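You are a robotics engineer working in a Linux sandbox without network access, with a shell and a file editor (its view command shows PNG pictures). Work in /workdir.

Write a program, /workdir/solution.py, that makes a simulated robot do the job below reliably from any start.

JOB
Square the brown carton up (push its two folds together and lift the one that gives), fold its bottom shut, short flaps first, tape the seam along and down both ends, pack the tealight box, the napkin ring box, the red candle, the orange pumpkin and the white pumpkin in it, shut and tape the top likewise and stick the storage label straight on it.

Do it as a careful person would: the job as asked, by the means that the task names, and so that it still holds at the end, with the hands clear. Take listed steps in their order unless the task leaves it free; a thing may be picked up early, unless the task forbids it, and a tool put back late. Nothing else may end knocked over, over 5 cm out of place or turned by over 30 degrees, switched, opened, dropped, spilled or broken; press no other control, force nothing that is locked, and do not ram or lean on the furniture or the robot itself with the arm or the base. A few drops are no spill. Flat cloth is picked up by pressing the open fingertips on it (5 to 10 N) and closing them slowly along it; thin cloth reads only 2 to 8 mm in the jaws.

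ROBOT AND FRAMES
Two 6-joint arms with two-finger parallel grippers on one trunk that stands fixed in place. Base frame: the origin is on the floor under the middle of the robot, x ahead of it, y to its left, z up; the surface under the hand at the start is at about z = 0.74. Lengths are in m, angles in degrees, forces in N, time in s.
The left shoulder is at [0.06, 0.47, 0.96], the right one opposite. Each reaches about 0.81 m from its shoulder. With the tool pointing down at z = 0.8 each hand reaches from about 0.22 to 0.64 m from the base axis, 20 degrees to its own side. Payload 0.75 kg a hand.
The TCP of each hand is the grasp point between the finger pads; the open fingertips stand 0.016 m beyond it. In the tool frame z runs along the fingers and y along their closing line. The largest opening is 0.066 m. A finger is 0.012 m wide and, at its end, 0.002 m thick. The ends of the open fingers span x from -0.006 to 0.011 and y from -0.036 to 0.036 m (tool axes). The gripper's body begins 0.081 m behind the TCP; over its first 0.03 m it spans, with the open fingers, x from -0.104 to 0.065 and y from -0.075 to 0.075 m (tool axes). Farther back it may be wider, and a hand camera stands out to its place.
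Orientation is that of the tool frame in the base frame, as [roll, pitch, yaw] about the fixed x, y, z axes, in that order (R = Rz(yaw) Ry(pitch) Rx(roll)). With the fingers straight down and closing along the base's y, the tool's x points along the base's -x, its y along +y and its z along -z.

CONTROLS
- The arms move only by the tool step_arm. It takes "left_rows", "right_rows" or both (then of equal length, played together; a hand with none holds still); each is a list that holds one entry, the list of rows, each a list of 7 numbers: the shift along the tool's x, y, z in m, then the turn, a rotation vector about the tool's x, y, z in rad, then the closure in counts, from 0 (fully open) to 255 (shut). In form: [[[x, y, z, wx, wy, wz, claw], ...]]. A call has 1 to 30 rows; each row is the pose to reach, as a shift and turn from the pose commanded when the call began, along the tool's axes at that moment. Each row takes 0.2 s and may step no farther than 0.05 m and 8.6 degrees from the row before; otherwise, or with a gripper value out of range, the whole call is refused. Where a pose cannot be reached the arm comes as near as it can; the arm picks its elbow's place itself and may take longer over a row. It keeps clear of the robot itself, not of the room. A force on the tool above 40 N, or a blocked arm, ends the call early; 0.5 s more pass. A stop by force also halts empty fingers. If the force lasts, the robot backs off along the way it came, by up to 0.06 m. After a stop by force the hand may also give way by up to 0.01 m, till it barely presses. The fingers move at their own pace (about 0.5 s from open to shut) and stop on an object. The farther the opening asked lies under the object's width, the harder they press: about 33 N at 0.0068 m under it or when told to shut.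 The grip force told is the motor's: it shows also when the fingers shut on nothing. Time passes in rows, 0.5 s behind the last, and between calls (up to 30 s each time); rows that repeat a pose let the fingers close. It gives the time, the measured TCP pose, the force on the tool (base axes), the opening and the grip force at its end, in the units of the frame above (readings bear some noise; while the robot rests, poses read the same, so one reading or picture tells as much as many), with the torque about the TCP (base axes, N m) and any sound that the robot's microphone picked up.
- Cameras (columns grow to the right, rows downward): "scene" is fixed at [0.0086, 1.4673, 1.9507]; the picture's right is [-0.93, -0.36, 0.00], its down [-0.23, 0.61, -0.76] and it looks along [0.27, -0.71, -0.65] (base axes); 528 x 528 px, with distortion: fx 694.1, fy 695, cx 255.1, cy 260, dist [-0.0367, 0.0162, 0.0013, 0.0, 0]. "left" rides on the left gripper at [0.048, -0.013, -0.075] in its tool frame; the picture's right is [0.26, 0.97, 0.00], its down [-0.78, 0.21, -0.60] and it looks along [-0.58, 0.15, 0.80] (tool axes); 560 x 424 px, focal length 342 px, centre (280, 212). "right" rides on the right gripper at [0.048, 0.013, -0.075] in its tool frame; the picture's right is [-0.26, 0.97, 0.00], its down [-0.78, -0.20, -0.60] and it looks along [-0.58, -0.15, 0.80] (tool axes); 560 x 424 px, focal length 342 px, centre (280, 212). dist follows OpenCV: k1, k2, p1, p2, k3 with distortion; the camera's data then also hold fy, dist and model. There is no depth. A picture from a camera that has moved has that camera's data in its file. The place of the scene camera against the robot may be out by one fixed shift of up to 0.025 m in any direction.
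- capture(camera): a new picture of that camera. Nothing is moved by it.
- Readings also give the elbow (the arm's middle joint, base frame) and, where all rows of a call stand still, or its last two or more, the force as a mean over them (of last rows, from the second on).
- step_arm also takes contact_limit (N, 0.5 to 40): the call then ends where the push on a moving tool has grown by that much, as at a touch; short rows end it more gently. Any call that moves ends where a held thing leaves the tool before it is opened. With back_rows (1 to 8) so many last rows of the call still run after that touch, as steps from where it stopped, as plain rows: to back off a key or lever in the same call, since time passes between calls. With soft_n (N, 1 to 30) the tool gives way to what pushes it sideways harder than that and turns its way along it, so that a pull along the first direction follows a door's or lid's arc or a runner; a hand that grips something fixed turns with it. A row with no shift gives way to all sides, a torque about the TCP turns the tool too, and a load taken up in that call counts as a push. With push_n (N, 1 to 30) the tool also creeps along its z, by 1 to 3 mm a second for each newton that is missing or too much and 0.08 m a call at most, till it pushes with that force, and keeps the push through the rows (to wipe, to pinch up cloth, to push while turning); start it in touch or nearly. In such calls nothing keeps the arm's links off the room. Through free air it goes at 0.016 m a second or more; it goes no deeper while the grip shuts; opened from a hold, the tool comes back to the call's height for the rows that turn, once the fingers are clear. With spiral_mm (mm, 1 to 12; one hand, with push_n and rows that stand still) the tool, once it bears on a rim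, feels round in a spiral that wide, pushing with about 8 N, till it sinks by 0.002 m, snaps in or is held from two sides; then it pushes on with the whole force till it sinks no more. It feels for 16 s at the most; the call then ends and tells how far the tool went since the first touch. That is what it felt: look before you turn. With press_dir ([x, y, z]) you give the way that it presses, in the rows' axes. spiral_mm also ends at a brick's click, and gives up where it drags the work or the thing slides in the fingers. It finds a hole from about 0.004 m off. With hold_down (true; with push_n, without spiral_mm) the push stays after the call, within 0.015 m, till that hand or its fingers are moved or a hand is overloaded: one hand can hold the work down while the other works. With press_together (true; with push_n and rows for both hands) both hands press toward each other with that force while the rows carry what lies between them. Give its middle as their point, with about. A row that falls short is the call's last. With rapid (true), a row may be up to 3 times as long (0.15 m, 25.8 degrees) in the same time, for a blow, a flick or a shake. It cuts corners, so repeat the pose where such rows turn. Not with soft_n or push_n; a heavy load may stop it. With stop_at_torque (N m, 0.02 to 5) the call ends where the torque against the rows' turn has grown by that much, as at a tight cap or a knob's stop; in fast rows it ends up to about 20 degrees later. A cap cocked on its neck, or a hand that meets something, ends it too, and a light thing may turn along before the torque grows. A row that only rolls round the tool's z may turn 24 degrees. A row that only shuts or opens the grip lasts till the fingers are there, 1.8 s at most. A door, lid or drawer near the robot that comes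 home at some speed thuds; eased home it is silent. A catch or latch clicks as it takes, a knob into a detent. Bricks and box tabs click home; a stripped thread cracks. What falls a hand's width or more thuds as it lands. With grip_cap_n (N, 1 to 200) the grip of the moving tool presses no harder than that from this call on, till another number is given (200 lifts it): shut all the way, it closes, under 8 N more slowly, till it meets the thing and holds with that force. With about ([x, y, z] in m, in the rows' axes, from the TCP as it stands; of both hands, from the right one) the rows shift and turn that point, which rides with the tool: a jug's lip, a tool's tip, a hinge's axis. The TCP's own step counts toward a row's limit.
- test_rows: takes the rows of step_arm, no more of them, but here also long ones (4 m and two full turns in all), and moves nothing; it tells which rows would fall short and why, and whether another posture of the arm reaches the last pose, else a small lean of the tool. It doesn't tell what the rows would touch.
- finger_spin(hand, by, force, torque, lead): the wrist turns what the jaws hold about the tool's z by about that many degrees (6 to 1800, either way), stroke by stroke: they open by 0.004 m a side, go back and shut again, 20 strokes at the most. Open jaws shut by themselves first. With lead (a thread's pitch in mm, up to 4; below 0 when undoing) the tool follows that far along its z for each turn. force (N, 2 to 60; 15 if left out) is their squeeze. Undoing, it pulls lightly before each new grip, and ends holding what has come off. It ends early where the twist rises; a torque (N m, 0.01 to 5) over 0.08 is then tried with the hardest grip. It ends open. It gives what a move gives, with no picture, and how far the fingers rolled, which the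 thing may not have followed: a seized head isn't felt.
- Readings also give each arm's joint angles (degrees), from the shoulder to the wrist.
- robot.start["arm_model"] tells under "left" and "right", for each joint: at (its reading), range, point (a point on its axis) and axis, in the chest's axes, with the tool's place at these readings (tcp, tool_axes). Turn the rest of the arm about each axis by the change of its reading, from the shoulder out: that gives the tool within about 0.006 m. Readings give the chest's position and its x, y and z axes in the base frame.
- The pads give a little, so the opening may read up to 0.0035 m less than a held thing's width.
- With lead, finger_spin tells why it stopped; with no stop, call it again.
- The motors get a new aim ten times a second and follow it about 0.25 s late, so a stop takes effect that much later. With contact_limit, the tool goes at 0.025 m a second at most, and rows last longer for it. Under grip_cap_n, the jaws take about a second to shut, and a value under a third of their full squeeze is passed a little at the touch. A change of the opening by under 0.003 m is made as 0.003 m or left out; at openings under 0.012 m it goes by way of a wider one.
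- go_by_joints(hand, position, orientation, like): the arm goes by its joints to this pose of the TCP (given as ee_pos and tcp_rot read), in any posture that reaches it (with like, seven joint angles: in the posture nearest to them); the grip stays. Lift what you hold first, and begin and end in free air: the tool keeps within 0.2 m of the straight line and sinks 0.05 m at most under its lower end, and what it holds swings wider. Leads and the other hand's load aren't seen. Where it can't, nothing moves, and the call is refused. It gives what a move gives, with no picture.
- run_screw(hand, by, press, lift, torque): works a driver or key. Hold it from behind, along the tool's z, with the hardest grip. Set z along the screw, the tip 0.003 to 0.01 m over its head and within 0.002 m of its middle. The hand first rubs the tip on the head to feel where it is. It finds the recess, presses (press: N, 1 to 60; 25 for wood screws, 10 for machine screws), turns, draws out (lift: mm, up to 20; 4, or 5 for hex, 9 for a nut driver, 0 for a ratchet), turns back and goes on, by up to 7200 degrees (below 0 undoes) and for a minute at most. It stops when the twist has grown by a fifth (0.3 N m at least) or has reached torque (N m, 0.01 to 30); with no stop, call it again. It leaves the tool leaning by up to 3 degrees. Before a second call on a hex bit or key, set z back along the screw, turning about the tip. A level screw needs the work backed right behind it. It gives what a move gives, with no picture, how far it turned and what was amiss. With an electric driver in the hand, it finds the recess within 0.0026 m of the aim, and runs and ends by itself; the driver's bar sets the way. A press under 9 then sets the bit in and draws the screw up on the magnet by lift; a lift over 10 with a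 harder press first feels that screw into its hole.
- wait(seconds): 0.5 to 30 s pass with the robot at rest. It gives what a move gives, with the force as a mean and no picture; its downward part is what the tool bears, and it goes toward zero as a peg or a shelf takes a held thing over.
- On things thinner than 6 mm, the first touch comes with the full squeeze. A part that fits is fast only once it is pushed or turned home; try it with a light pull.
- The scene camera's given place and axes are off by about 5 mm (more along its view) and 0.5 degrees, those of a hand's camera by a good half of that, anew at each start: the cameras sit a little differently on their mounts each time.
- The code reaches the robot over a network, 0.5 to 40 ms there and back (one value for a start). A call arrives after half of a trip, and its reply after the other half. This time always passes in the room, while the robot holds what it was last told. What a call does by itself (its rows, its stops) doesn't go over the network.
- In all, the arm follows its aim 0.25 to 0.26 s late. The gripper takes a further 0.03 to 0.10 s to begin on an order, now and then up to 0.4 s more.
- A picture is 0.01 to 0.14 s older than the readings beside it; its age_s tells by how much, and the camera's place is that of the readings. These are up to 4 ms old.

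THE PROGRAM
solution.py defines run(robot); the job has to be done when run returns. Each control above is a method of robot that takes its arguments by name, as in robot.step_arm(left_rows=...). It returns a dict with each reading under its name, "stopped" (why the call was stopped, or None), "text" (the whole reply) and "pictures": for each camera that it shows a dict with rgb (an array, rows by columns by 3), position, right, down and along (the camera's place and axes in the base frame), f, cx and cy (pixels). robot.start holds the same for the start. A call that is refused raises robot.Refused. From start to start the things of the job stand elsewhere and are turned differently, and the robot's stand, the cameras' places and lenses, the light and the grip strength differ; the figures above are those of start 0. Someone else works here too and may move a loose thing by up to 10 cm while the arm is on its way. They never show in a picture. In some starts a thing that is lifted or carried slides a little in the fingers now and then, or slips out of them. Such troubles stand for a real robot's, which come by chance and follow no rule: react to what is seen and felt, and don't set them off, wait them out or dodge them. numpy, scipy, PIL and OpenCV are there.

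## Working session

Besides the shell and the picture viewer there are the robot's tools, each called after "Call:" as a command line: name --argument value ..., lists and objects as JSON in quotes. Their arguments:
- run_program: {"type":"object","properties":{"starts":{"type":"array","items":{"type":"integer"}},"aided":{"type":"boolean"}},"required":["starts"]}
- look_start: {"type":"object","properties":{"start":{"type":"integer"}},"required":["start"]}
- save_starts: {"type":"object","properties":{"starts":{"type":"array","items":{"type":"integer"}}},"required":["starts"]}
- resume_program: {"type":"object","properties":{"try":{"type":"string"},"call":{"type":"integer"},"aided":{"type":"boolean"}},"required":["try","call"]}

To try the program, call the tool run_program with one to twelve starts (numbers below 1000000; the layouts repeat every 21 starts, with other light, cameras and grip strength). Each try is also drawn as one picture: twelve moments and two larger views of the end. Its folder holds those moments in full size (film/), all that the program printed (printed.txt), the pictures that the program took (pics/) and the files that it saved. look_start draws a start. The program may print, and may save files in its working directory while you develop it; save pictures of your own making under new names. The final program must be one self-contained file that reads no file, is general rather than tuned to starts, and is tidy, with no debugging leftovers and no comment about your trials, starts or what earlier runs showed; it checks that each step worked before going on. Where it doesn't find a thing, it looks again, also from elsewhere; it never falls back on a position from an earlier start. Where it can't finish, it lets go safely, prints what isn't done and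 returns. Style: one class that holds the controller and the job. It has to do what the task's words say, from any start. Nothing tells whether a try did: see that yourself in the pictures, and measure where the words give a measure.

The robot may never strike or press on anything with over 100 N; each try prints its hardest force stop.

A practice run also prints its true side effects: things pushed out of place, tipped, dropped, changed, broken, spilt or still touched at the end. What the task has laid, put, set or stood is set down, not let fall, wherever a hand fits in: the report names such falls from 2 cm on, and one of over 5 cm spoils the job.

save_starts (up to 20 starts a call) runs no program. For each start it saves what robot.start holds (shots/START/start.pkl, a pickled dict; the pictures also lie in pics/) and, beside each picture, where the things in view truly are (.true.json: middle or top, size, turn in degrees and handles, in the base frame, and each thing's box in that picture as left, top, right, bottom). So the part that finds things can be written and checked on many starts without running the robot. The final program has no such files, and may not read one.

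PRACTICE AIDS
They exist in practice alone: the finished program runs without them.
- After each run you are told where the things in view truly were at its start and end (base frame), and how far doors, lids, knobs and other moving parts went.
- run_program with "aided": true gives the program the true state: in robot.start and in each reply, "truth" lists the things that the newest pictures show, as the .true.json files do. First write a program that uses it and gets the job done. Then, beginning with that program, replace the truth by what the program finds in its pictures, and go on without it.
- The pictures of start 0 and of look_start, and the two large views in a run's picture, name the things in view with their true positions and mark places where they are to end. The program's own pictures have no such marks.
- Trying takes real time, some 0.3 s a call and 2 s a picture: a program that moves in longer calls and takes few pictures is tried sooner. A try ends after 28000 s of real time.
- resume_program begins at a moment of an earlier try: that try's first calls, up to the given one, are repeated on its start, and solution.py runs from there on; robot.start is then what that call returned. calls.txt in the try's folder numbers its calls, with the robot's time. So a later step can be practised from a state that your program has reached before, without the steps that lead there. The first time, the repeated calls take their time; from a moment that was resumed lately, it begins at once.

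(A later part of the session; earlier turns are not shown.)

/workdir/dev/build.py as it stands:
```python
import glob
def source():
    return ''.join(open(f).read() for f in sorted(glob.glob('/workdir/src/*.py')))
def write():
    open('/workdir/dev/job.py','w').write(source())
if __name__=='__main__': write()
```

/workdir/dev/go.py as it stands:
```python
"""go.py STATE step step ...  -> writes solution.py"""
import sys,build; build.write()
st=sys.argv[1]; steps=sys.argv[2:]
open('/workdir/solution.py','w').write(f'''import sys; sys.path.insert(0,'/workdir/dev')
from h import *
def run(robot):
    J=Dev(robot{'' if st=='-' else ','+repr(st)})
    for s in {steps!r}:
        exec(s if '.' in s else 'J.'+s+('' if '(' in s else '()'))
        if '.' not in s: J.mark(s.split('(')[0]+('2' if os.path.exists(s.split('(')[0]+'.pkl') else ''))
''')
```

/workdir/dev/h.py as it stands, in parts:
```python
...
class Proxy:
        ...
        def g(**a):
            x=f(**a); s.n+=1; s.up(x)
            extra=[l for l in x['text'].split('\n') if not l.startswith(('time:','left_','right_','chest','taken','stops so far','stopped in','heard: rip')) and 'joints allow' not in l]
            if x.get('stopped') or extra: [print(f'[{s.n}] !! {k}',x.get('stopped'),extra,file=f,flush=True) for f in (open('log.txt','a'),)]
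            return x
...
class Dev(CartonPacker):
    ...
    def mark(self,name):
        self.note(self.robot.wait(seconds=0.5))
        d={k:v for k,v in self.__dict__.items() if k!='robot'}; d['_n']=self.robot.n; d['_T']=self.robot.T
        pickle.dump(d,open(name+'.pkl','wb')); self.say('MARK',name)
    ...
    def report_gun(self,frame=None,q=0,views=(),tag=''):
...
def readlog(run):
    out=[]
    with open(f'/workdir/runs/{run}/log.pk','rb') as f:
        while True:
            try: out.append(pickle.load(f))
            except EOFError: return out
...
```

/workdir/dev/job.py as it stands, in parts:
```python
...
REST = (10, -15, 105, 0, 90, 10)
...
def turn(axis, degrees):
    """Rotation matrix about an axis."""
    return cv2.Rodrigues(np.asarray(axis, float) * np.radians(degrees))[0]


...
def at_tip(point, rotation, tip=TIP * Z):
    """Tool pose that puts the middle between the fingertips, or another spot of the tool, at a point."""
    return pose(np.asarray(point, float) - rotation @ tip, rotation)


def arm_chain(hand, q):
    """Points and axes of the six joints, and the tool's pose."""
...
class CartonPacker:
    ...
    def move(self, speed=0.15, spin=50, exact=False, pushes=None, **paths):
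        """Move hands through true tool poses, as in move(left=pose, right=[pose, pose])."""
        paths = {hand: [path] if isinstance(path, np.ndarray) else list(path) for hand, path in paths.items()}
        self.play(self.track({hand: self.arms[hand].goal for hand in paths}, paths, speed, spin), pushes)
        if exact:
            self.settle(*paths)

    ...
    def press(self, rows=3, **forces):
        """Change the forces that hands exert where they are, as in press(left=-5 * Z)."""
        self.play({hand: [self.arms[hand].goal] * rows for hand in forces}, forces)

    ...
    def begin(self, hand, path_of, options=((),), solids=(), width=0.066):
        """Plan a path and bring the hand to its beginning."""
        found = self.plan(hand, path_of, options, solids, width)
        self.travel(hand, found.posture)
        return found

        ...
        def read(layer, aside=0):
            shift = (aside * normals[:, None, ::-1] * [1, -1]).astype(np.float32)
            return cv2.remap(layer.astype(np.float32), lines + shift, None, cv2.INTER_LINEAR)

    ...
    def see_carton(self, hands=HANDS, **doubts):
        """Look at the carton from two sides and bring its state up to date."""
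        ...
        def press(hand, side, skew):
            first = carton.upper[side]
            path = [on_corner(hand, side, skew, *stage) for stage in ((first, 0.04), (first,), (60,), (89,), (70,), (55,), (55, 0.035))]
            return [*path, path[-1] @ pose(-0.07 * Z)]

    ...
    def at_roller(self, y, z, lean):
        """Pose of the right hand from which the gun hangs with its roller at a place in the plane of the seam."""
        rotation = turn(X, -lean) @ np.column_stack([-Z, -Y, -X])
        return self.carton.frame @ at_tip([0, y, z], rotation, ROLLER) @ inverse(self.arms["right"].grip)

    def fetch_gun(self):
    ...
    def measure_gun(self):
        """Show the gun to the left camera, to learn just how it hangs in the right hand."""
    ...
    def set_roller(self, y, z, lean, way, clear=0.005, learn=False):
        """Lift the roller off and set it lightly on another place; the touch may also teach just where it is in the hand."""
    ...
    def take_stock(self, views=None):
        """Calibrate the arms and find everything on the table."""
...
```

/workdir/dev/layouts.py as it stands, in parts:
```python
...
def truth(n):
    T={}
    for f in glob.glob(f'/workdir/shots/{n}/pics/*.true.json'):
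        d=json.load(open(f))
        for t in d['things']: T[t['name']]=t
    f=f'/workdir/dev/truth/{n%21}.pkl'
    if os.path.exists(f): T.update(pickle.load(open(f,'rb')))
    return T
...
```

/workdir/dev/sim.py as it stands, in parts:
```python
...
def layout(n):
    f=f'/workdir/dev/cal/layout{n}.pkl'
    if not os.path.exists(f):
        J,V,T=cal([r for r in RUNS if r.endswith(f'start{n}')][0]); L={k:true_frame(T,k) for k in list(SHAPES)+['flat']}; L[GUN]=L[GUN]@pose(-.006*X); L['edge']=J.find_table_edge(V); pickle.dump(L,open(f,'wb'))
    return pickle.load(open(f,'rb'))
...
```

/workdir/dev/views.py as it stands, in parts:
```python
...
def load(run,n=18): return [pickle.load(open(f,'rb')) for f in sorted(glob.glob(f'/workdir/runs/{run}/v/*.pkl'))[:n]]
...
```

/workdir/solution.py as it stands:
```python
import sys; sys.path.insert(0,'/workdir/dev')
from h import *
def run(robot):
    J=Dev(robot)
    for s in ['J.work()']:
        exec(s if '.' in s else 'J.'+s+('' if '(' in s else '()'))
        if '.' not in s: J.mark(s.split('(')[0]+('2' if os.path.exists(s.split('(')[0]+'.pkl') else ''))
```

View /tmp/a.png

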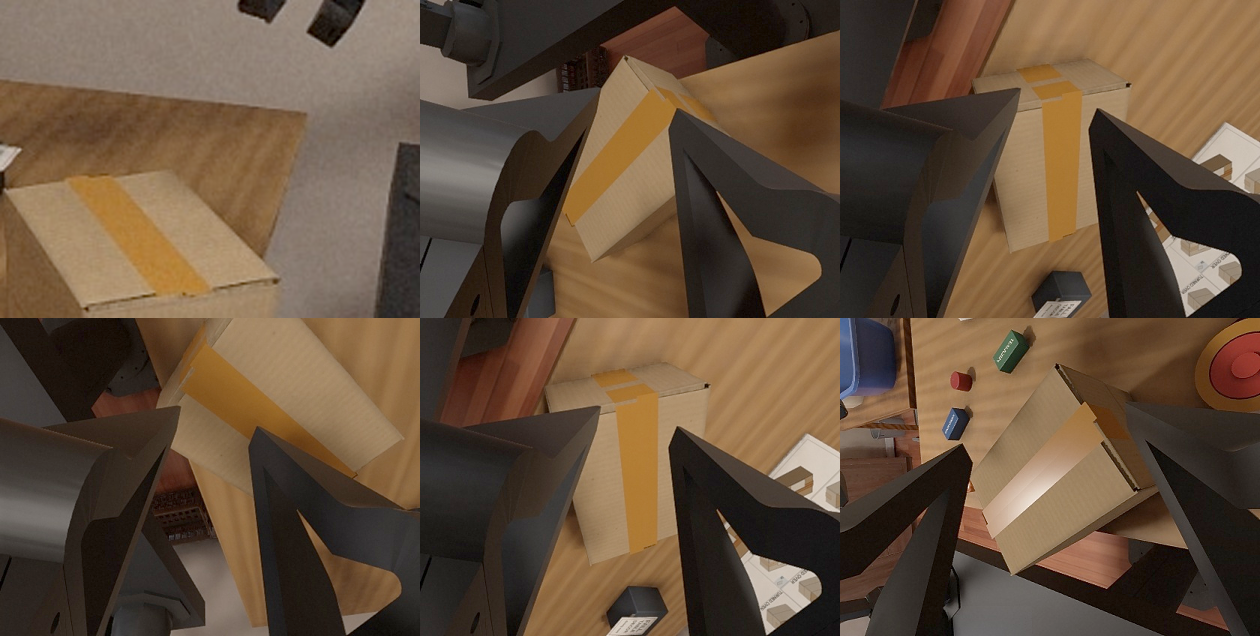

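```bash
cd /workdir
cat > /tmp/a.py <<'E'
import sys; sys.path.insert(0,'dev')
from h import *
for s,a in ((0,164),(1,193),(2,178),(3,183),(4,175),(5,181)):
  L={r['right'][0]:r['right'] for r in readlog(f'072_start{s}')}
  print(s,[round(L[n][-1]*1e3,1) for n in range(a,a+5)])
  for n in range(a+1,a+3):
    qa,qb=L[n][3],L[n+1][3]
    if np.abs(qa-qb).max()>.1: print('  ',n,np.degrees(qa).round(),np.degrees(qb).round(),[round(float(-.33*arm_chain('right',q)[2][2,2]),2) for q in np.linspace(qa,qb,6)])
E
python /tmp/a.py; cat dev/layouts.py | head -0; python - <<'E'
import sys; sys.path.insert(0,'/workdir/dev')
from layouts import truth
import numpy as np
for n in range(21):
    T=truth(n); g=T.get('red tape gun'); l=T.get('storage label')
    if g: print(n,np.round(g['handles'][0][:2],2),g['yaw'],end=' | ')
E
```

```text
0 [21.8, 21.6, 21.6, 21.6, 21.6]
   165 [   4.   19.   94. -134.  -74.  -23.] [ 16.   7.  99.  10. -30. -86.] [0.24, 0.13, 0.0, -0.08, -0.11, -0.08]
   166 [ 16.   7.  99.  10. -30. -86.] [  28.   -4.  104.  148.   13. -149.] [-0.08, -0.01, 0.05, 0.07, 0.05, -0.01]
1 [22.7, 21.7, 21.7, 21.8, 21.7]
   194 [-18.  14. 110.  46.  89. 136.] [ 21.  -4. 108.   1.  11.  34.] [0.2, 0.27, 0.3, 0.29, 0.23, 0.14]
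   195 [ 21.  -4. 108.   1.  11.  34.] [ 32.  -8. 108. -10. -11.   7.] [0.14, 0.11, 0.09, 0.06, 0.03, -0.0]
2 [21.8, 21.8, 21.8, 21.8, 21.8]
   179 [-27.  31.  82.  41. 106. 143.] [-1. 14. 92. 84. 61.  4.] [0.19, 0.18, 0.17, 0.14, 0.11, 0.07]
   180 [-1. 14. 92. 84. 61.  4.] [  23.   -2.  101.  124.   19. -123.] [0.07, 0.04, 0.02, -0.0, -0.01, -0.01]
3 [22.9, 21.6, 21.6, 21.6, 21.6]
   184 [ -25.   13.  111. -134.  -90.  -38.] [ 20.  -3. 107. -59. -25.  37.] [0.19, 0.17, 0.13, 0.07, 0.03, -0.0]
   185 [ 20.  -3. 107. -59. -25.  37.] [ 28.  -6. 106. -47. -14.  49.] [-0.0, -0.0, -0.0, -0.0, -0.0, 0.0]
4 [22.1, 21.9, 21.9, 21.9, 21.9]
   176 [ -11.    5.  113. -139.  -80.  -35.] [  9.  -1. 111.   7. -32. -92.] [0.24, 0.14, 0.03, -0.07, -0.1, -0.07]
   177 [  9.  -1. 111.   7. -32. -92.] [  28.   -8.  108.  148.   13. -147.] [-0.07, -0.01, 0.05, 0.08, 0.06, -0.01]
5 [21.7, 21.7, 21.7, 21.7, 21.7]
   182 [-29.  22.  97.  36. 102. 133.] [ -0.   8. 102.  90.  59.  -6.] [0.2, 0.19, 0.17, 0.14, 0.1, 0.06]
   183 [ -0.   8. 102.  90.  59.  -6.] [  29.   -6.  107.  144.   16. -143.] [0.06, 0.02, -0.01, -0.03, -0.03, -0.01]
```

```bash
cd /workdir && ls dev/truth dev/cal shots | head -70 | tr '\n' ' '; python - <<'E'
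import sys; sys.path.insert(0,'/workdir/dev')
from sim import *
for n in (5,0,2,4,7,8,9,13,16,18,20):
    g=layout(n)[GUN]; print(n,g[:2,3].round(2),round(np.degrees(np.arctan2(g[1,0],g[0,0]))),end=' | ')
for n in (1,3):
    g=pickle.load(open(f'/workdir/runs/072_start{n}/take_stock.pkl','rb'))['things'][GUN]; print(n,g[:2,3].round(2),round(np.degrees(np.arctan2(g[1,0],g[0,0]))),end=' | ')
E
cat dev/views.py | head -40
```

```text
dev/cal: layout0.pkl layout13.pkl layout16.pkl layout18.pkl layout2.pkl layout20.pkl layout4.pkl layout5.pkl layout7.pkl layout8.pkl layout9.pkl start0.pkl start13.pkl start16.pkl start18.pkl start2.pkl start20.pkl start4.pkl start5.pkl start7.pkl start8.pkl start9.pkl  shots: 0 1 10 11 12 13 14 15 16 17 18 19 2 3 4 5 6 7 8 9 5 [ 0.33 -0.49] 10 | 0 [ 0.39 -0.28] 11 | 2 [ 0.38 -0.49] 10 | 4 [ 0.31 -0.38] 12 | 7 [ 0.34 -0.48] 5 | 8 [ 0.33 -0.48] 22 | 9 [ 0.33 -0.45] 10 | 13 [ 0.32 -0.41] 27 | 16 [ 0.31 -0.19] 2 | 18 [ 0.35 -0.49] -13 | 20 [ 0.33 -0.34] 10 | 1 [ 0.33 -0.39] 10 | 3 [ 0.34 -0.42] 1 | import sys,glob; sys.path.insert(0,'/workdir/dev')
import build; build.write()
from h import *
class Nob:
    Refused=Exception
    def __init__(s): s.start=pickle.load(open('/workdir/shots/5/start.pkl','rb'))
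class Off(CartonPacker):
    def __init__(s): super().__init__(Nob())
    def say(s,*a): print(*a)
def load(run,n=18): return [pickle.load(open(f,'rb')) for f in sorted(glob.glob(f'/workdir/runs/{run}/v/*.pkl'))[:n]]
def truth(V):
    T={}
    for v in V: T.update(v.truth)
    return T
RUNS=['005_start5']+['038_start%d'%n for n in (0,2,4,7,8,9,13,16,18,20)]
def show(p): return (255*(np.clip(np.exp(p)-6,0,255)/255)**.7).astype(np.uint8)[...,::-1]
def cal(run):
    J=Off(); J.arms,V=pickle.load(open(f'/workdir/dev/cal/{run[4:]}.pkl','rb'))
    for v in V: v.tints=None
    J.balance_colours(V); return J,V,truth(V)

def yaw(F): return np.degrees(np.arctan2(F[1,0],F[0,0]))
def true_frame(T,k):
    if k==GUN: g=T['red tape gun']; return pose(g['handles'][0],turn(Z,g['yaw']))
    if k==LABEL: g=T['storage label']; return pose(g['centre'],turn(Z,g['yaw']+90))
    if k=='flat': g=T['brown carton']; return pose([*g['centre'][:2],TABLE],turn(Z,g['yaw']+90))
    return pose([*T[k]['centre'][:2],TABLE+REST_HEIGHT[k]],turn(Z,T[k]['yaw']))
PAL=dict(wood=(90,120,150),other=(40,40,40),green=(0,200,0),blue=(255,80,0),red=(0,0,255),orange=(0,170,255),white=(255,255,255))
def crop(J,v,k,F,n=220):
    P=[project(v,apply(F,p))[0] for _,p in SHAPES[k]]; A=np.vstack(P); c=(A.max(0)+A.min(0))/2; s=n/(1.35*np.ptp(A,axis=0).max())
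    M=np.array([[s,0,n/2-s*c[0]],[0,s,n/2-s*c[1]]]); out=[]
    for im in (show(np.log(v.rgb+6.)),(sum(J.tint(v,c)[...,None]*p for c,p in PAL.items())*v.clear[...,None]).astype(np.uint8)):
        im=cv2.warpAffine(np.ascontiguousarray(im),M,(n,n),flags=cv2.INTER_CUBIC)
        for p in P: cv2.polylines(im,[cv2.convexHull(((p@M[:,:2].T+M[:,2])*16).astype(np.int32))],True,(255,255,0),1,cv2.LINE_AA,4)
        out.append(im)
    return np.vstack(out)ls: cannot access 'dev/truth': No such file or directory
```

```bash
cd /workdir/dev && cat > x_tape.py <<'E'
top = CREASE[0] + CARD / 2
over, beside = top + ROLLER_RADIUS, HALF[1] + CARD / 2 + ROLLER_RADIUS
arm=J.arms['right']
def prep(first=-75,last=55):
    J.fetch_gun(); J.measure_gun(); J.see_carton(("left", "left"), skew=0.5, flaps=(5, 1, 5, 1)); box=J.carton.frame
    def roll(): return [J.at_roller(*s) for s in ((-beside - 0.025, 0.03, 0), (-beside, 0.01, first), (-beside, over, first), (-0.1, over, 0), (0, over, 0), (0.11, over, 0),(beside + 0.005, top, last), (beside, 0.01, last))]
    def bear(): return [box @ at_tip([0, .06, top + z], turn(Z, 90) @ turn(Y, 40) @ aim(-Z, -Y)) for z in (0.072, 0.005)]
    J.begin('right',roll); J.arms["left"].claw, J.arms["left"].point = OPEN, TIP * Z
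    p=J.begin('left',bear).path; J.move(exact=True,left=p[0]); J.move(.03,left=p[1]); J.press(left=-10*Z)
    J.set_roller(-beside, 0.03, 0, Y, 0.015, learn=True); J.mark('held')
def ramp(y,z,lean,way,forces):
    J.heard=''; J.set_roller(y,z,lean,way); J.report_gun(tag='set')
    for f in forces:
        J.heard=''; J.press(right=f*J.carton.frame[:3,:3]@way); J.report_gun(tag=f)
E
cat > x_t1.py <<'E'
exec(open('/workdir/dev/x_tape.py').read())
prep()
ramp(-beside,.016,-75,Y,(2.4,2.8,3.2,3.6,4,4.4,4.8))
for z in (.011,.006,.001,-.004,.046,.031,.036,.026,.021,.041,.051,.056): ramp(-beside,z,-75,Y,(3,3.7,4.5))
E
python go.py 072_start0/fold_long_flaps "exec(open('/workdir/dev/x_t1.py').read(),{**globals(),'J':J})"; grep "MARK fold_long" ../runs/072_start?/log.txt
```

```text
../runs/072_start0/log.txt:[157 294s] MARK fold_long_flaps
../runs/072_start1/log.txt:[183 330s] MARK fold_long_flaps
../runs/072_start2/log.txt:[171 321s] MARK fold_long_flaps
../runs/072_start3/log.txt:[175 319s] MARK fold_long_flaps
../runs/072_start4/log.txt:[167 302s] MARK fold_long_flaps
../runs/072_start5/log.txt:[173 321s] MARK fold_long_flaps
../runs/072_start5/log.txt:[528 988s] MARK fold_long_flaps2
```

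Call:
resume_program --try "072_start0" --call 157 --aided true

```text
start 0: the program ran to its end; ended at 458 s after 125 calls; force stops 0; side effects: decor carton back bottom is still touched; decor carton front bottom is still touched; tape gun is still touched; picture: runs/073_start0/film.png
truly, at the start (base frame, m): brown carton middle [0.428, 0.234, 0.742], turned -93.0 degrees; tealight box middle [0.667, 0.209, 0.758], turned 122.0 degrees; brown carton inside top [0.378, 0.236, 0.828], turned -93.0 degrees; napkin ring box middle [0.525, 0.462, 0.76], turned 131.0 degrees; red candle middle [0.642, 0.418, 0.761], turned 70.0 degrees; orange pumpkin middle [0.35, 0.408, 0.762], turned -89.0 degrees; white pumpkin middle [0.342, 0.518, 0.762], turned -148.0 degrees; storage label middle [0.709, -0.255, 0.815], turned -104.0 degrees; brown carton back bottom flap middle [0.321, 0.069, 0.752], turned to 0.0 degrees (shut 90.0, open 0.0); brown carton back wall middle [0.42, 0.064, 0.752], turned to 178.0 degrees (shut 90.0, open 0.0); brown carton front bottom flap middle [0.329, 0.239, 0.742], turned to 0.0 degrees (shut 90.0, open 0.0); brown carton back top flap middle [0.519, 0.06, 0.752], turned to 0.0 degrees (shut 90.0, open 0.0); brown carton left bottom flap middle [0.335, 0.273, 0.749], turned to 0.0 degrees (shut 90.0, open 0.0); brown carton left wall middle [0.429, 0.269, 0.749], turned to 2.0 degrees (shut 90.0, open 0.0); brown carton front top flap middle [0.526, 0.229, 0.742], turned to 0.0 degrees (shut 90.0, open 0.0); brown carton left top flap middle [0.524, 0.265, 0.749], turned to 0.0 degrees (shut 90.0, open 0.0)
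truly, at the end (base frame, m): brown carton middle [0.318, -0.062, 0.881], turned -54.0 degrees; tealight box middle [0.667, 0.209, 0.758], turned 122.0 degrees; napkin ring box middle [0.525, 0.462, 0.76], turned 131.0 degrees; red candle middle [0.642, 0.418, 0.761], turned 70.0 degrees; orange pumpkin middle [0.35, 0.408, 0.762], turned -89.0 degrees; white pumpkin middle [0.342, 0.518, 0.762], turned -148.0 degrees; storage label middle [0.709, -0.255, 0.815], turned -104.0 degrees; brown carton left bottom flap middle [0.342, 0.05, 0.933], turned to 90.0 degrees (shut 90.0, open 0.0); red tape gun middle [0.546, -0.221, 0.934], turned 127.0 degrees; brown carton front bottom flap middle [0.353, -0.036, 0.937], turned to 90.3 degrees (shut 90.0, open 0.0); brown carton back bottom flap middle [0.427, 0.01, 0.937], turned to 90.3 degrees (shut 90.0, open 0.0); brown carton left wall middle [0.318, 0.085, 0.881], turned to 87.7 degrees (shut 90.0, open 0.0); brown carton back wall middle [0.462, 0.036, 0.881], turned to 92.3 degrees (shut 90.0, open 0.0); brown carton right bottom flap middle [0.438, -0.076, 0.933], turned to 90.0 degrees (shut 90.0, open 0.0); brown carton left top flap middle [0.318, 0.085, 0.787], turned to -0.0 degrees (shut 90.0, open 0.0); brown carton right wall middle [0.462, -0.111, 0.881], turned to 87.7 degrees (shut 90.0, open 0.0)
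truly, parts that move: brown carton back bottom flap turns from 90 (shut) to 0 (open) degrees: 0 at the start, -4.1 to 90.3 on the way, 90.3 at the end; brown carton back wall turns from 90 (shut) to 0 (open) degrees: 178 at the start, 45 to 178 on the way, 92.3 at the end; brown carton front bottom flap turns from 90 (shut) to 0 (open) degrees: 0 at the start, -3.3 to 90.3 on the way, 90.3 at the end; brown carton back top flap turns from 90 (shut) to 0 (open) degrees: 0 at the start, 0 to 3.7 on the way, 0.3 at the end; brown carton left bottom flap turns from 90 (shut) to 0 (open) degrees: 0 at the start, 0 to 132.4 on the way, 90 at the end; brown carton left wall turns from 90 (shut) to 0 (open) degrees: 2 at the start, 2 to 135 on the way, 87.7 at the end; brown carton front top flap turns from 90 (shut) to 0 (open) degrees: 0 at the start, -2 to 3.3 on the way, 1.9 at the end; brown carton left top flap turns from 90 (shut) to 0 (open) degrees: 0 at the start, 0 to 0 on the way, -0 at the end
resumed 157 293.9 293.9
```

```bash
cd /workdir; grep MARK runs/073_start0/log.txt; sed -n '/MARK held/,$p' runs/073_start0/log.txt | grep true | sed 's/^\[[0-9]* [0-9]*s\] //; s/\[ *[-0-9]* *\([-0-9]*\) *[-0-9]*\] true \[ *[-0-9]* *[-0-9]* *\([-0-9]*\)\] sw.* w\([0-9.]*\) F.*q2 [-0-9.]*/y\1 z\2 w\3/' | tr '\n' ';' | sed 's/set/\n/g; s/ w21.[68]//g; s/ ;/;/g'
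```

```text
[193 365s] MARK held

 y-131 z19;2.4 y-131 z17;2.8 y-131 z18;3.2 y-131 z20 rip;3.6 y-131 z20;4 y-131 z20;4.4 y-131 z19;4.8 y-131 z18;
 y-130 z12;3 y-130 z12 rip;3.7 y-131 z14;4.5 y-131 z14;
 y-130 z8;3 y-130 z9;3.7 y-130 z9;4.5 y-130 z9;
 y-130 z3;3 y-130 z2;3.7 y-130 z4;4.5 y-130 z4;
 y-130 z-3;3 y-130 z-3;3.7 y-130 z-3;4.5 y-130 z-4;
 y-129 z46;3 y-129 z47 rip;3.7 y-129 z47;4.5 y-130 z47;
 y-130 z32 rip;3 y-130 z33;3.7 y-130 z33;4.5 y-130 z32;
 y-129 z32;3 y-129 z33;3.7 y-129 z33;4.5 y-129 z35;
 y-129 z25;3 y-129 z27;3.7 y-129 z27;4.5 y-129 z26;
 y-129 z21;3 y-129 z21;3.7 y-129 z21;4.5 y-129 z22;
 y-129 z40;3 y-129 z40 rip;3.7 y-129 z41;4.5 y-129 z42;
 y-129 z51;3 y-128 z54;3.7 y-128 z54;4.5 y-124 z60 rip;
 y-124 z58;3 y-124 z60;3.7 y-118 z67;4.5 y-104 z68;
```

```bash
cd /workdir && wc -l src/*.py && cat src/50_tape.py
```

```text
   243 src/00_head.py
   397 src/10_ctrl.py
   124 src/15_plan.py
   111 src/20_calib.py
   195 src/30_see.py
    74 src/35_things.py
   327 src/40_carton.py
   199 src/50_tape.py
   115 src/60_pack.py
    74 src/70_label.py
    99 src/90_job.py
  1958 total

    # ---------------------------------------------------------------- taping

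    @staticmethod
    def gun_lift(place, grip, last, first):
        """Tool poses that take the gun off the table, rolled on edge first so that its weight cannot twist it in the pads."""
        edge = pose([0, -0.04, -0.029])
        rolled = [place @ edge @ pose(rotation=turn(X, angle)) @ inverse(edge) @ grip for angle in np.linspace(first, last, 3)]
        return [*rolled, pose(0.16 * Z) @ rolled[-1]]

    def at_roller(self, y, z, lean):
        """Pose of the right hand from which the gun hangs with its roller at a place in the plane of the seam."""
        rotation = turn(X, -lean) @ np.column_stack([-Z, -Y, -X])
        return self.carton.frame @ at_tip([0, y, z], rotation, ROLLER) @ inverse(self.arms["right"].grip)

    def fetch_gun(self):
        arm = self.arms["right"]

        def lift(*rolls):
            return self.gun_lift(place, GUN_GRIP, *rolls)

        def take(last, first):
            grip = self.things[GUN] @ pose(rotation=turn(X, first)) @ GUN_GRIP
            return [grip @ pose(-0.07 * Z), grip, *self.gun_lift(self.things[GUN], GUN_GRIP, last, first)[1:]]

        arm.claw, arm.point = OPEN, TIP * Z
        plan = self.come_to("right", GUN, lambda: self.begin("right", take, GUN_ROLLS, self.room(GUN)))
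        self.move(0.06, exact=True, right=plan.path[1])
        place = self.things[GUN]
        if self.gun_place is None:
            self.gun_place = place
        self.grasp("right", GUN, 200)
        arm.grip = inverse(GUN_GRIP)
        arm.load, arm.point = (0.5, apply(arm.grip, [0.128, 0.01, 0])), apply(arm.grip, ROLLER)
        rolls = [(last, first) for last, first in GUN_ROLLS if last <= plan.option[0] and first == plan.option[1]]
        self.move(0.06, 30, right=self.plan("right", lift, rolls, self.room("table")).path[1:])
        self.report_gun()

    def return_gun(self):
        def lay(*rolls):
            return self.gun_lift(pose(0.001 * Z) @ self.gun_place, inverse(self.arms["right"].grip), *rolls)[::-1]

        path = self.begin("right", lay, GUN_ROLLS, self.room("table")).path
        self.move(0.08, exact=True, right=blend(*path[:2], 0.9))
        self.move(0.04, 30, right=path[1:])
        self.release("right")
        self.move(right=path[-1] @ pose(-0.07 * Z))
        self.gun_place = None

    def measure_gun(self):
        """Show the gun to the left camera, to learn just how it hangs in the right hand."""
        arm = self.arms["right"]

        def show(y):
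            return [self.at_roller(y, TABLE + 0.29 - self.carton.frame[2, 3], 0)]

        self.begin("right", show, [(-0.17,), (-0.12,)])
        frame = self.tool("right") @ arm.grip
        views = [self.view_of("left", apply(frame, 0.1 * X), bearing, 15, 0.33) for bearing in (-30, 10)]
        frame, quality = max((self.fit_thing(GUN, views, frame @ GUN_GRIP @ pose(rotation=turn(Y, twist)) @ inverse(GUN_GRIP),
                                             (0.006, 0.002, 0.005, 0.03, 0.07, 0.02)) for twist in (0, -12, 12)), key=lambda fit: fit[1])
        self.report_gun(frame, quality, views)
        if quality < 0.25:
            raise Unfinished("the tape gun does not hang as it should")
        arm.grip = inverse(self.tool("right")) @ frame
        arm.point = apply(arm.grip, ROLLER)

    def tape_seam(self):
        """Lay the tape up one end, along the seam and down the other end, while the left hand holds the flaps shut."""
        arm = self.arms["right"]
        if not arm.holds:
            self.fetch_gun()
        self.measure_gun()
        self.see_carton(("left", "left"), skew=0.5, flaps=(5, 1, 5, 1))
        box = self.carton.frame
        top = CREASE[0] + CARD / 2
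        over, beside = top + ROLLER_RADIUS, HALF[1] + CARD / 2 + ROLLER_RADIUS

        def roll(first, last):
            return [self.at_roller(*station) for station in (
                (-beside - 0.025, 0.03, 0), (-beside, 0.01, first), (-beside, over, first), (-0.1, over, 0), (0, over, 0), (0.11, over, 0),
                (beside + 0.005, top, last), (beside, 0.01, last))]

        def bear(x, y, bearing, lean):
            return [box @ at_tip([x, y, top + z], turn(Z, bearing) @ turn(Y, lean) @ aim(-Z, -Y)) for z in (0.072 if x == 0 else 0.03, 0.005)]

        def hold(path):
            self.move(exact=True, left=path[0])
            self.move(0.03, left=path[1])
            self.press(left=-10 * Z)
            self.st("hold")
            if abs(self.tip("left")[2] - box[2, 3] - top - 0.004) > 0.008:
                raise Unfinished("the flaps do not close under the left hand")

        plan = self.begin("right", roll, list(itertools.product((-40, -25, -10), (60, 55, 50, 40, 30))), self.room("carton", "table"), 0.022)
        first, last = plan.option
        self.arms["left"].claw, self.arms["left"].point = OPEN, TIP * Z
        hold(self.begin("left", bear, [(0, 0.06, 90, lean) for lean in (40, 30, 50)]).path)
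        self.set_roller(-beside, 0.03, 0, Y, 0.015, learn=True)
        laid = self.stamp_wall(-beside, np.linspace(0.01, top - 0.007, 5), first)
        self.stamp(-beside + 0.0035, over - 0.0035, first / 2, unit(Y - Z), (5,))
        self.set_roller(-0.115, over, 0, -Z, 0.012, learn=True)
        laid += self.roll_along((-0.115, over), (-0.01, over), 0, -7.5 * Z)
        swept = sum([self.arm_solids("right", q) for q in self.follow("right", arm.goal, plan.path[4:])[::3]], [])
        aside = self.plan("left", bear, list(itertools.product([0.06], (0.05, 0.08), (45, 30, 15), (50, 60))), swept, 0.03)
        self.move(0.06, pushes={"left": 0 * Z}, left=self.shifted("left", 0.025 * Z))
        self.arms["left"].claw = closure(0.03)
        hold(aside.path)
        laid += self.roll_along((0.008, over), (0.108, over), 0, -7.5 * Z)
        self.stamp(0.115, over, 0, -Z, (7,))
        self.stamp(beside - 0.0035, over - 0.0035, last / 2, unit(-Y - Z), (5,))
        self.set_roller(beside, top - 0.001, last, -Y)
        laid += self.roll_along((beside, top - 0.001), (beside, 0.02), last, -5.5 * Y)
        self.say("laid", np.array(laid, int))
        self.move(0.04, 20, right=self.at_roller(beside, 0.02, min(last, 38)))
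        self.report_gun()
        self.move(0.04, pushes={"right": 0 * Z}, right=self.at_roller(beside + 0.04, 0.03, last - 20))
        self.report_gun()
        self.move(0.06, pushes={"left": 0 * Z}, left=self.shifted("left", 0.05 * Z))
        self.carton.upper[:], self.taped = 90, True
        self.draw_in_gun()
        self.report_gun()

    def check_tape(self):
        """See that the flaps stay shut and that the tape runs along the seam and down both ends."""
        views = self.see_carton(skew=0.5, flaps=(4, 0, 4, 0))
        self.taped = False

    def draw_in_gun(self):
        """Tuck the gun in with wrist and elbow, where there is room for that, so that the shoulder can raise it."""
        arm = self.arms["right"]
        if not self.stalls("right", arm.goal):
            return
        self.rest("left")
        bearing, reach, _, *wrist = np.degrees(arm.goal)

        def tucked(bearing, reach, bend):
            return np.radians([bearing, reach, bend, 85, -102, np.clip(reach + bend - 258, -168, -120)])

        def strain(choice):
            q = tucked(choice[0], reach, choice[1])
            return (max(weight_torques("right", q, arm.load)[1], MOST_LIFT - 0.3) + (abs(choice[0] - bearing) + choice[1]) / 1000
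                    + 50 * max(0, 0.02 - self.margin("right", q, self.room(), arm.width)))

        free, bend = min(itertools.product(np.linspace(bearing, 0, 10), range(20, 90, 4)), key=strain)
        self.say("tuck", bearing, reach, free, bend, strain((free, bend)))
        self.swing(right=[np.radians([bearing, reach, 20, *wrist]), tucked(bearing, reach, 20), tucked(free, reach, 20),
                          tucked(free, reach, bend), tucked(free, 15, bend + 45)])

    def roller_miss(self, most):
        """How far the roller is from where it is meant to be, in the carton's axes."""
        miss = (self.tip("right") - apply(self.goal("right"), self.arms["right"].point)) @ self.carton.frame[:3, :3]
        if np.linalg.norm(miss) > most:
            raise Unfinished("the roller runs off its way")
        return miss

    def set_roller(self, y, z, lean, way, clear=0.005, learn=False):
        """Lift the roller off and set it lightly on another place; the touch may also teach just where it is in the hand."""
        arm, way = self.arms["right"], self.carton.frame[:3, :3] @ way
        off = self.shifted("right", -0.005 * unit(arm.push)) if arm.push.any() else self.goal("right")
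        self.move(0.05, pushes={"right": 0 * Z}, right=[off] * 2)
        self.move(0.05, exact=True, right=pose(-clear * way) @ self.at_roller(y, z, lean))
        self.move(0.02, pushes={"right": 2 * way}, right=self.at_roller(y, z, lean))
        if learn:
            self.press(right=(2.2 - 1.5 * way[2]) * way)
            beyond = self.carton.frame[:3, :3] @ self.roller_miss(0.02) @ way
            self.report_gun(tag="learn")
            arm.grip = inverse(self.tool("right")) @ pose((0.001 - beyond) * way) @ self.tool("right") @ arm.grip
            arm.point = apply(arm.grip, ROLLER)

    def stamp(self, y, z, lean, way, forces):
        """Press the tape on at one place, no harder than it takes to hear it come off the roll."""
        self.heard = ""
        self.set_roller(y, z, lean, way)
        for force in forces:
            self.press(right=force * self.carton.frame[:3, :3] @ way)
            self.report_gun(tag=force)
            self.roller_miss(0.03)
            if "rip" in self.heard:
                return True
        return False

    def stamp_wall(self, y, heights, lean):
        """Press the tape on an end wall place by place, for rolling there would pry the gun from the pads."""
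        laid = [False]
        for z in heights:
            laid.append(self.stamp(y, z, lean, -np.sign(y) * Y, (4.8,) if laid[-1] else (4.8, 5.6, 6.4)))
        return laid[1:]

    def roll_along(self, start, end, lean, push):
        """Roll from one place to another; tell for each stretch whether tape was heard coming off the roll."""
        laid, drag, way = [], 0.0, unit([0, *np.subtract(end, start)])
        for y, z in np.linspace(start, end, int(np.linalg.norm(np.subtract(end, start)) / 0.018) + 2):
            self.move(0.04, pushes={"right": self.carton.frame[:3, :3] @ (push + drag * way)}, right=[self.at_roller(y, z, lean)] * 2)
            self.report_gun(tag=round(drag, 1))
            drag = np.clip(drag - 100 * self.roller_miss(0.025) @ way, 0, 3)
            laid.append("rip" in self.heard)
            self.heard = ""
        return laid
```

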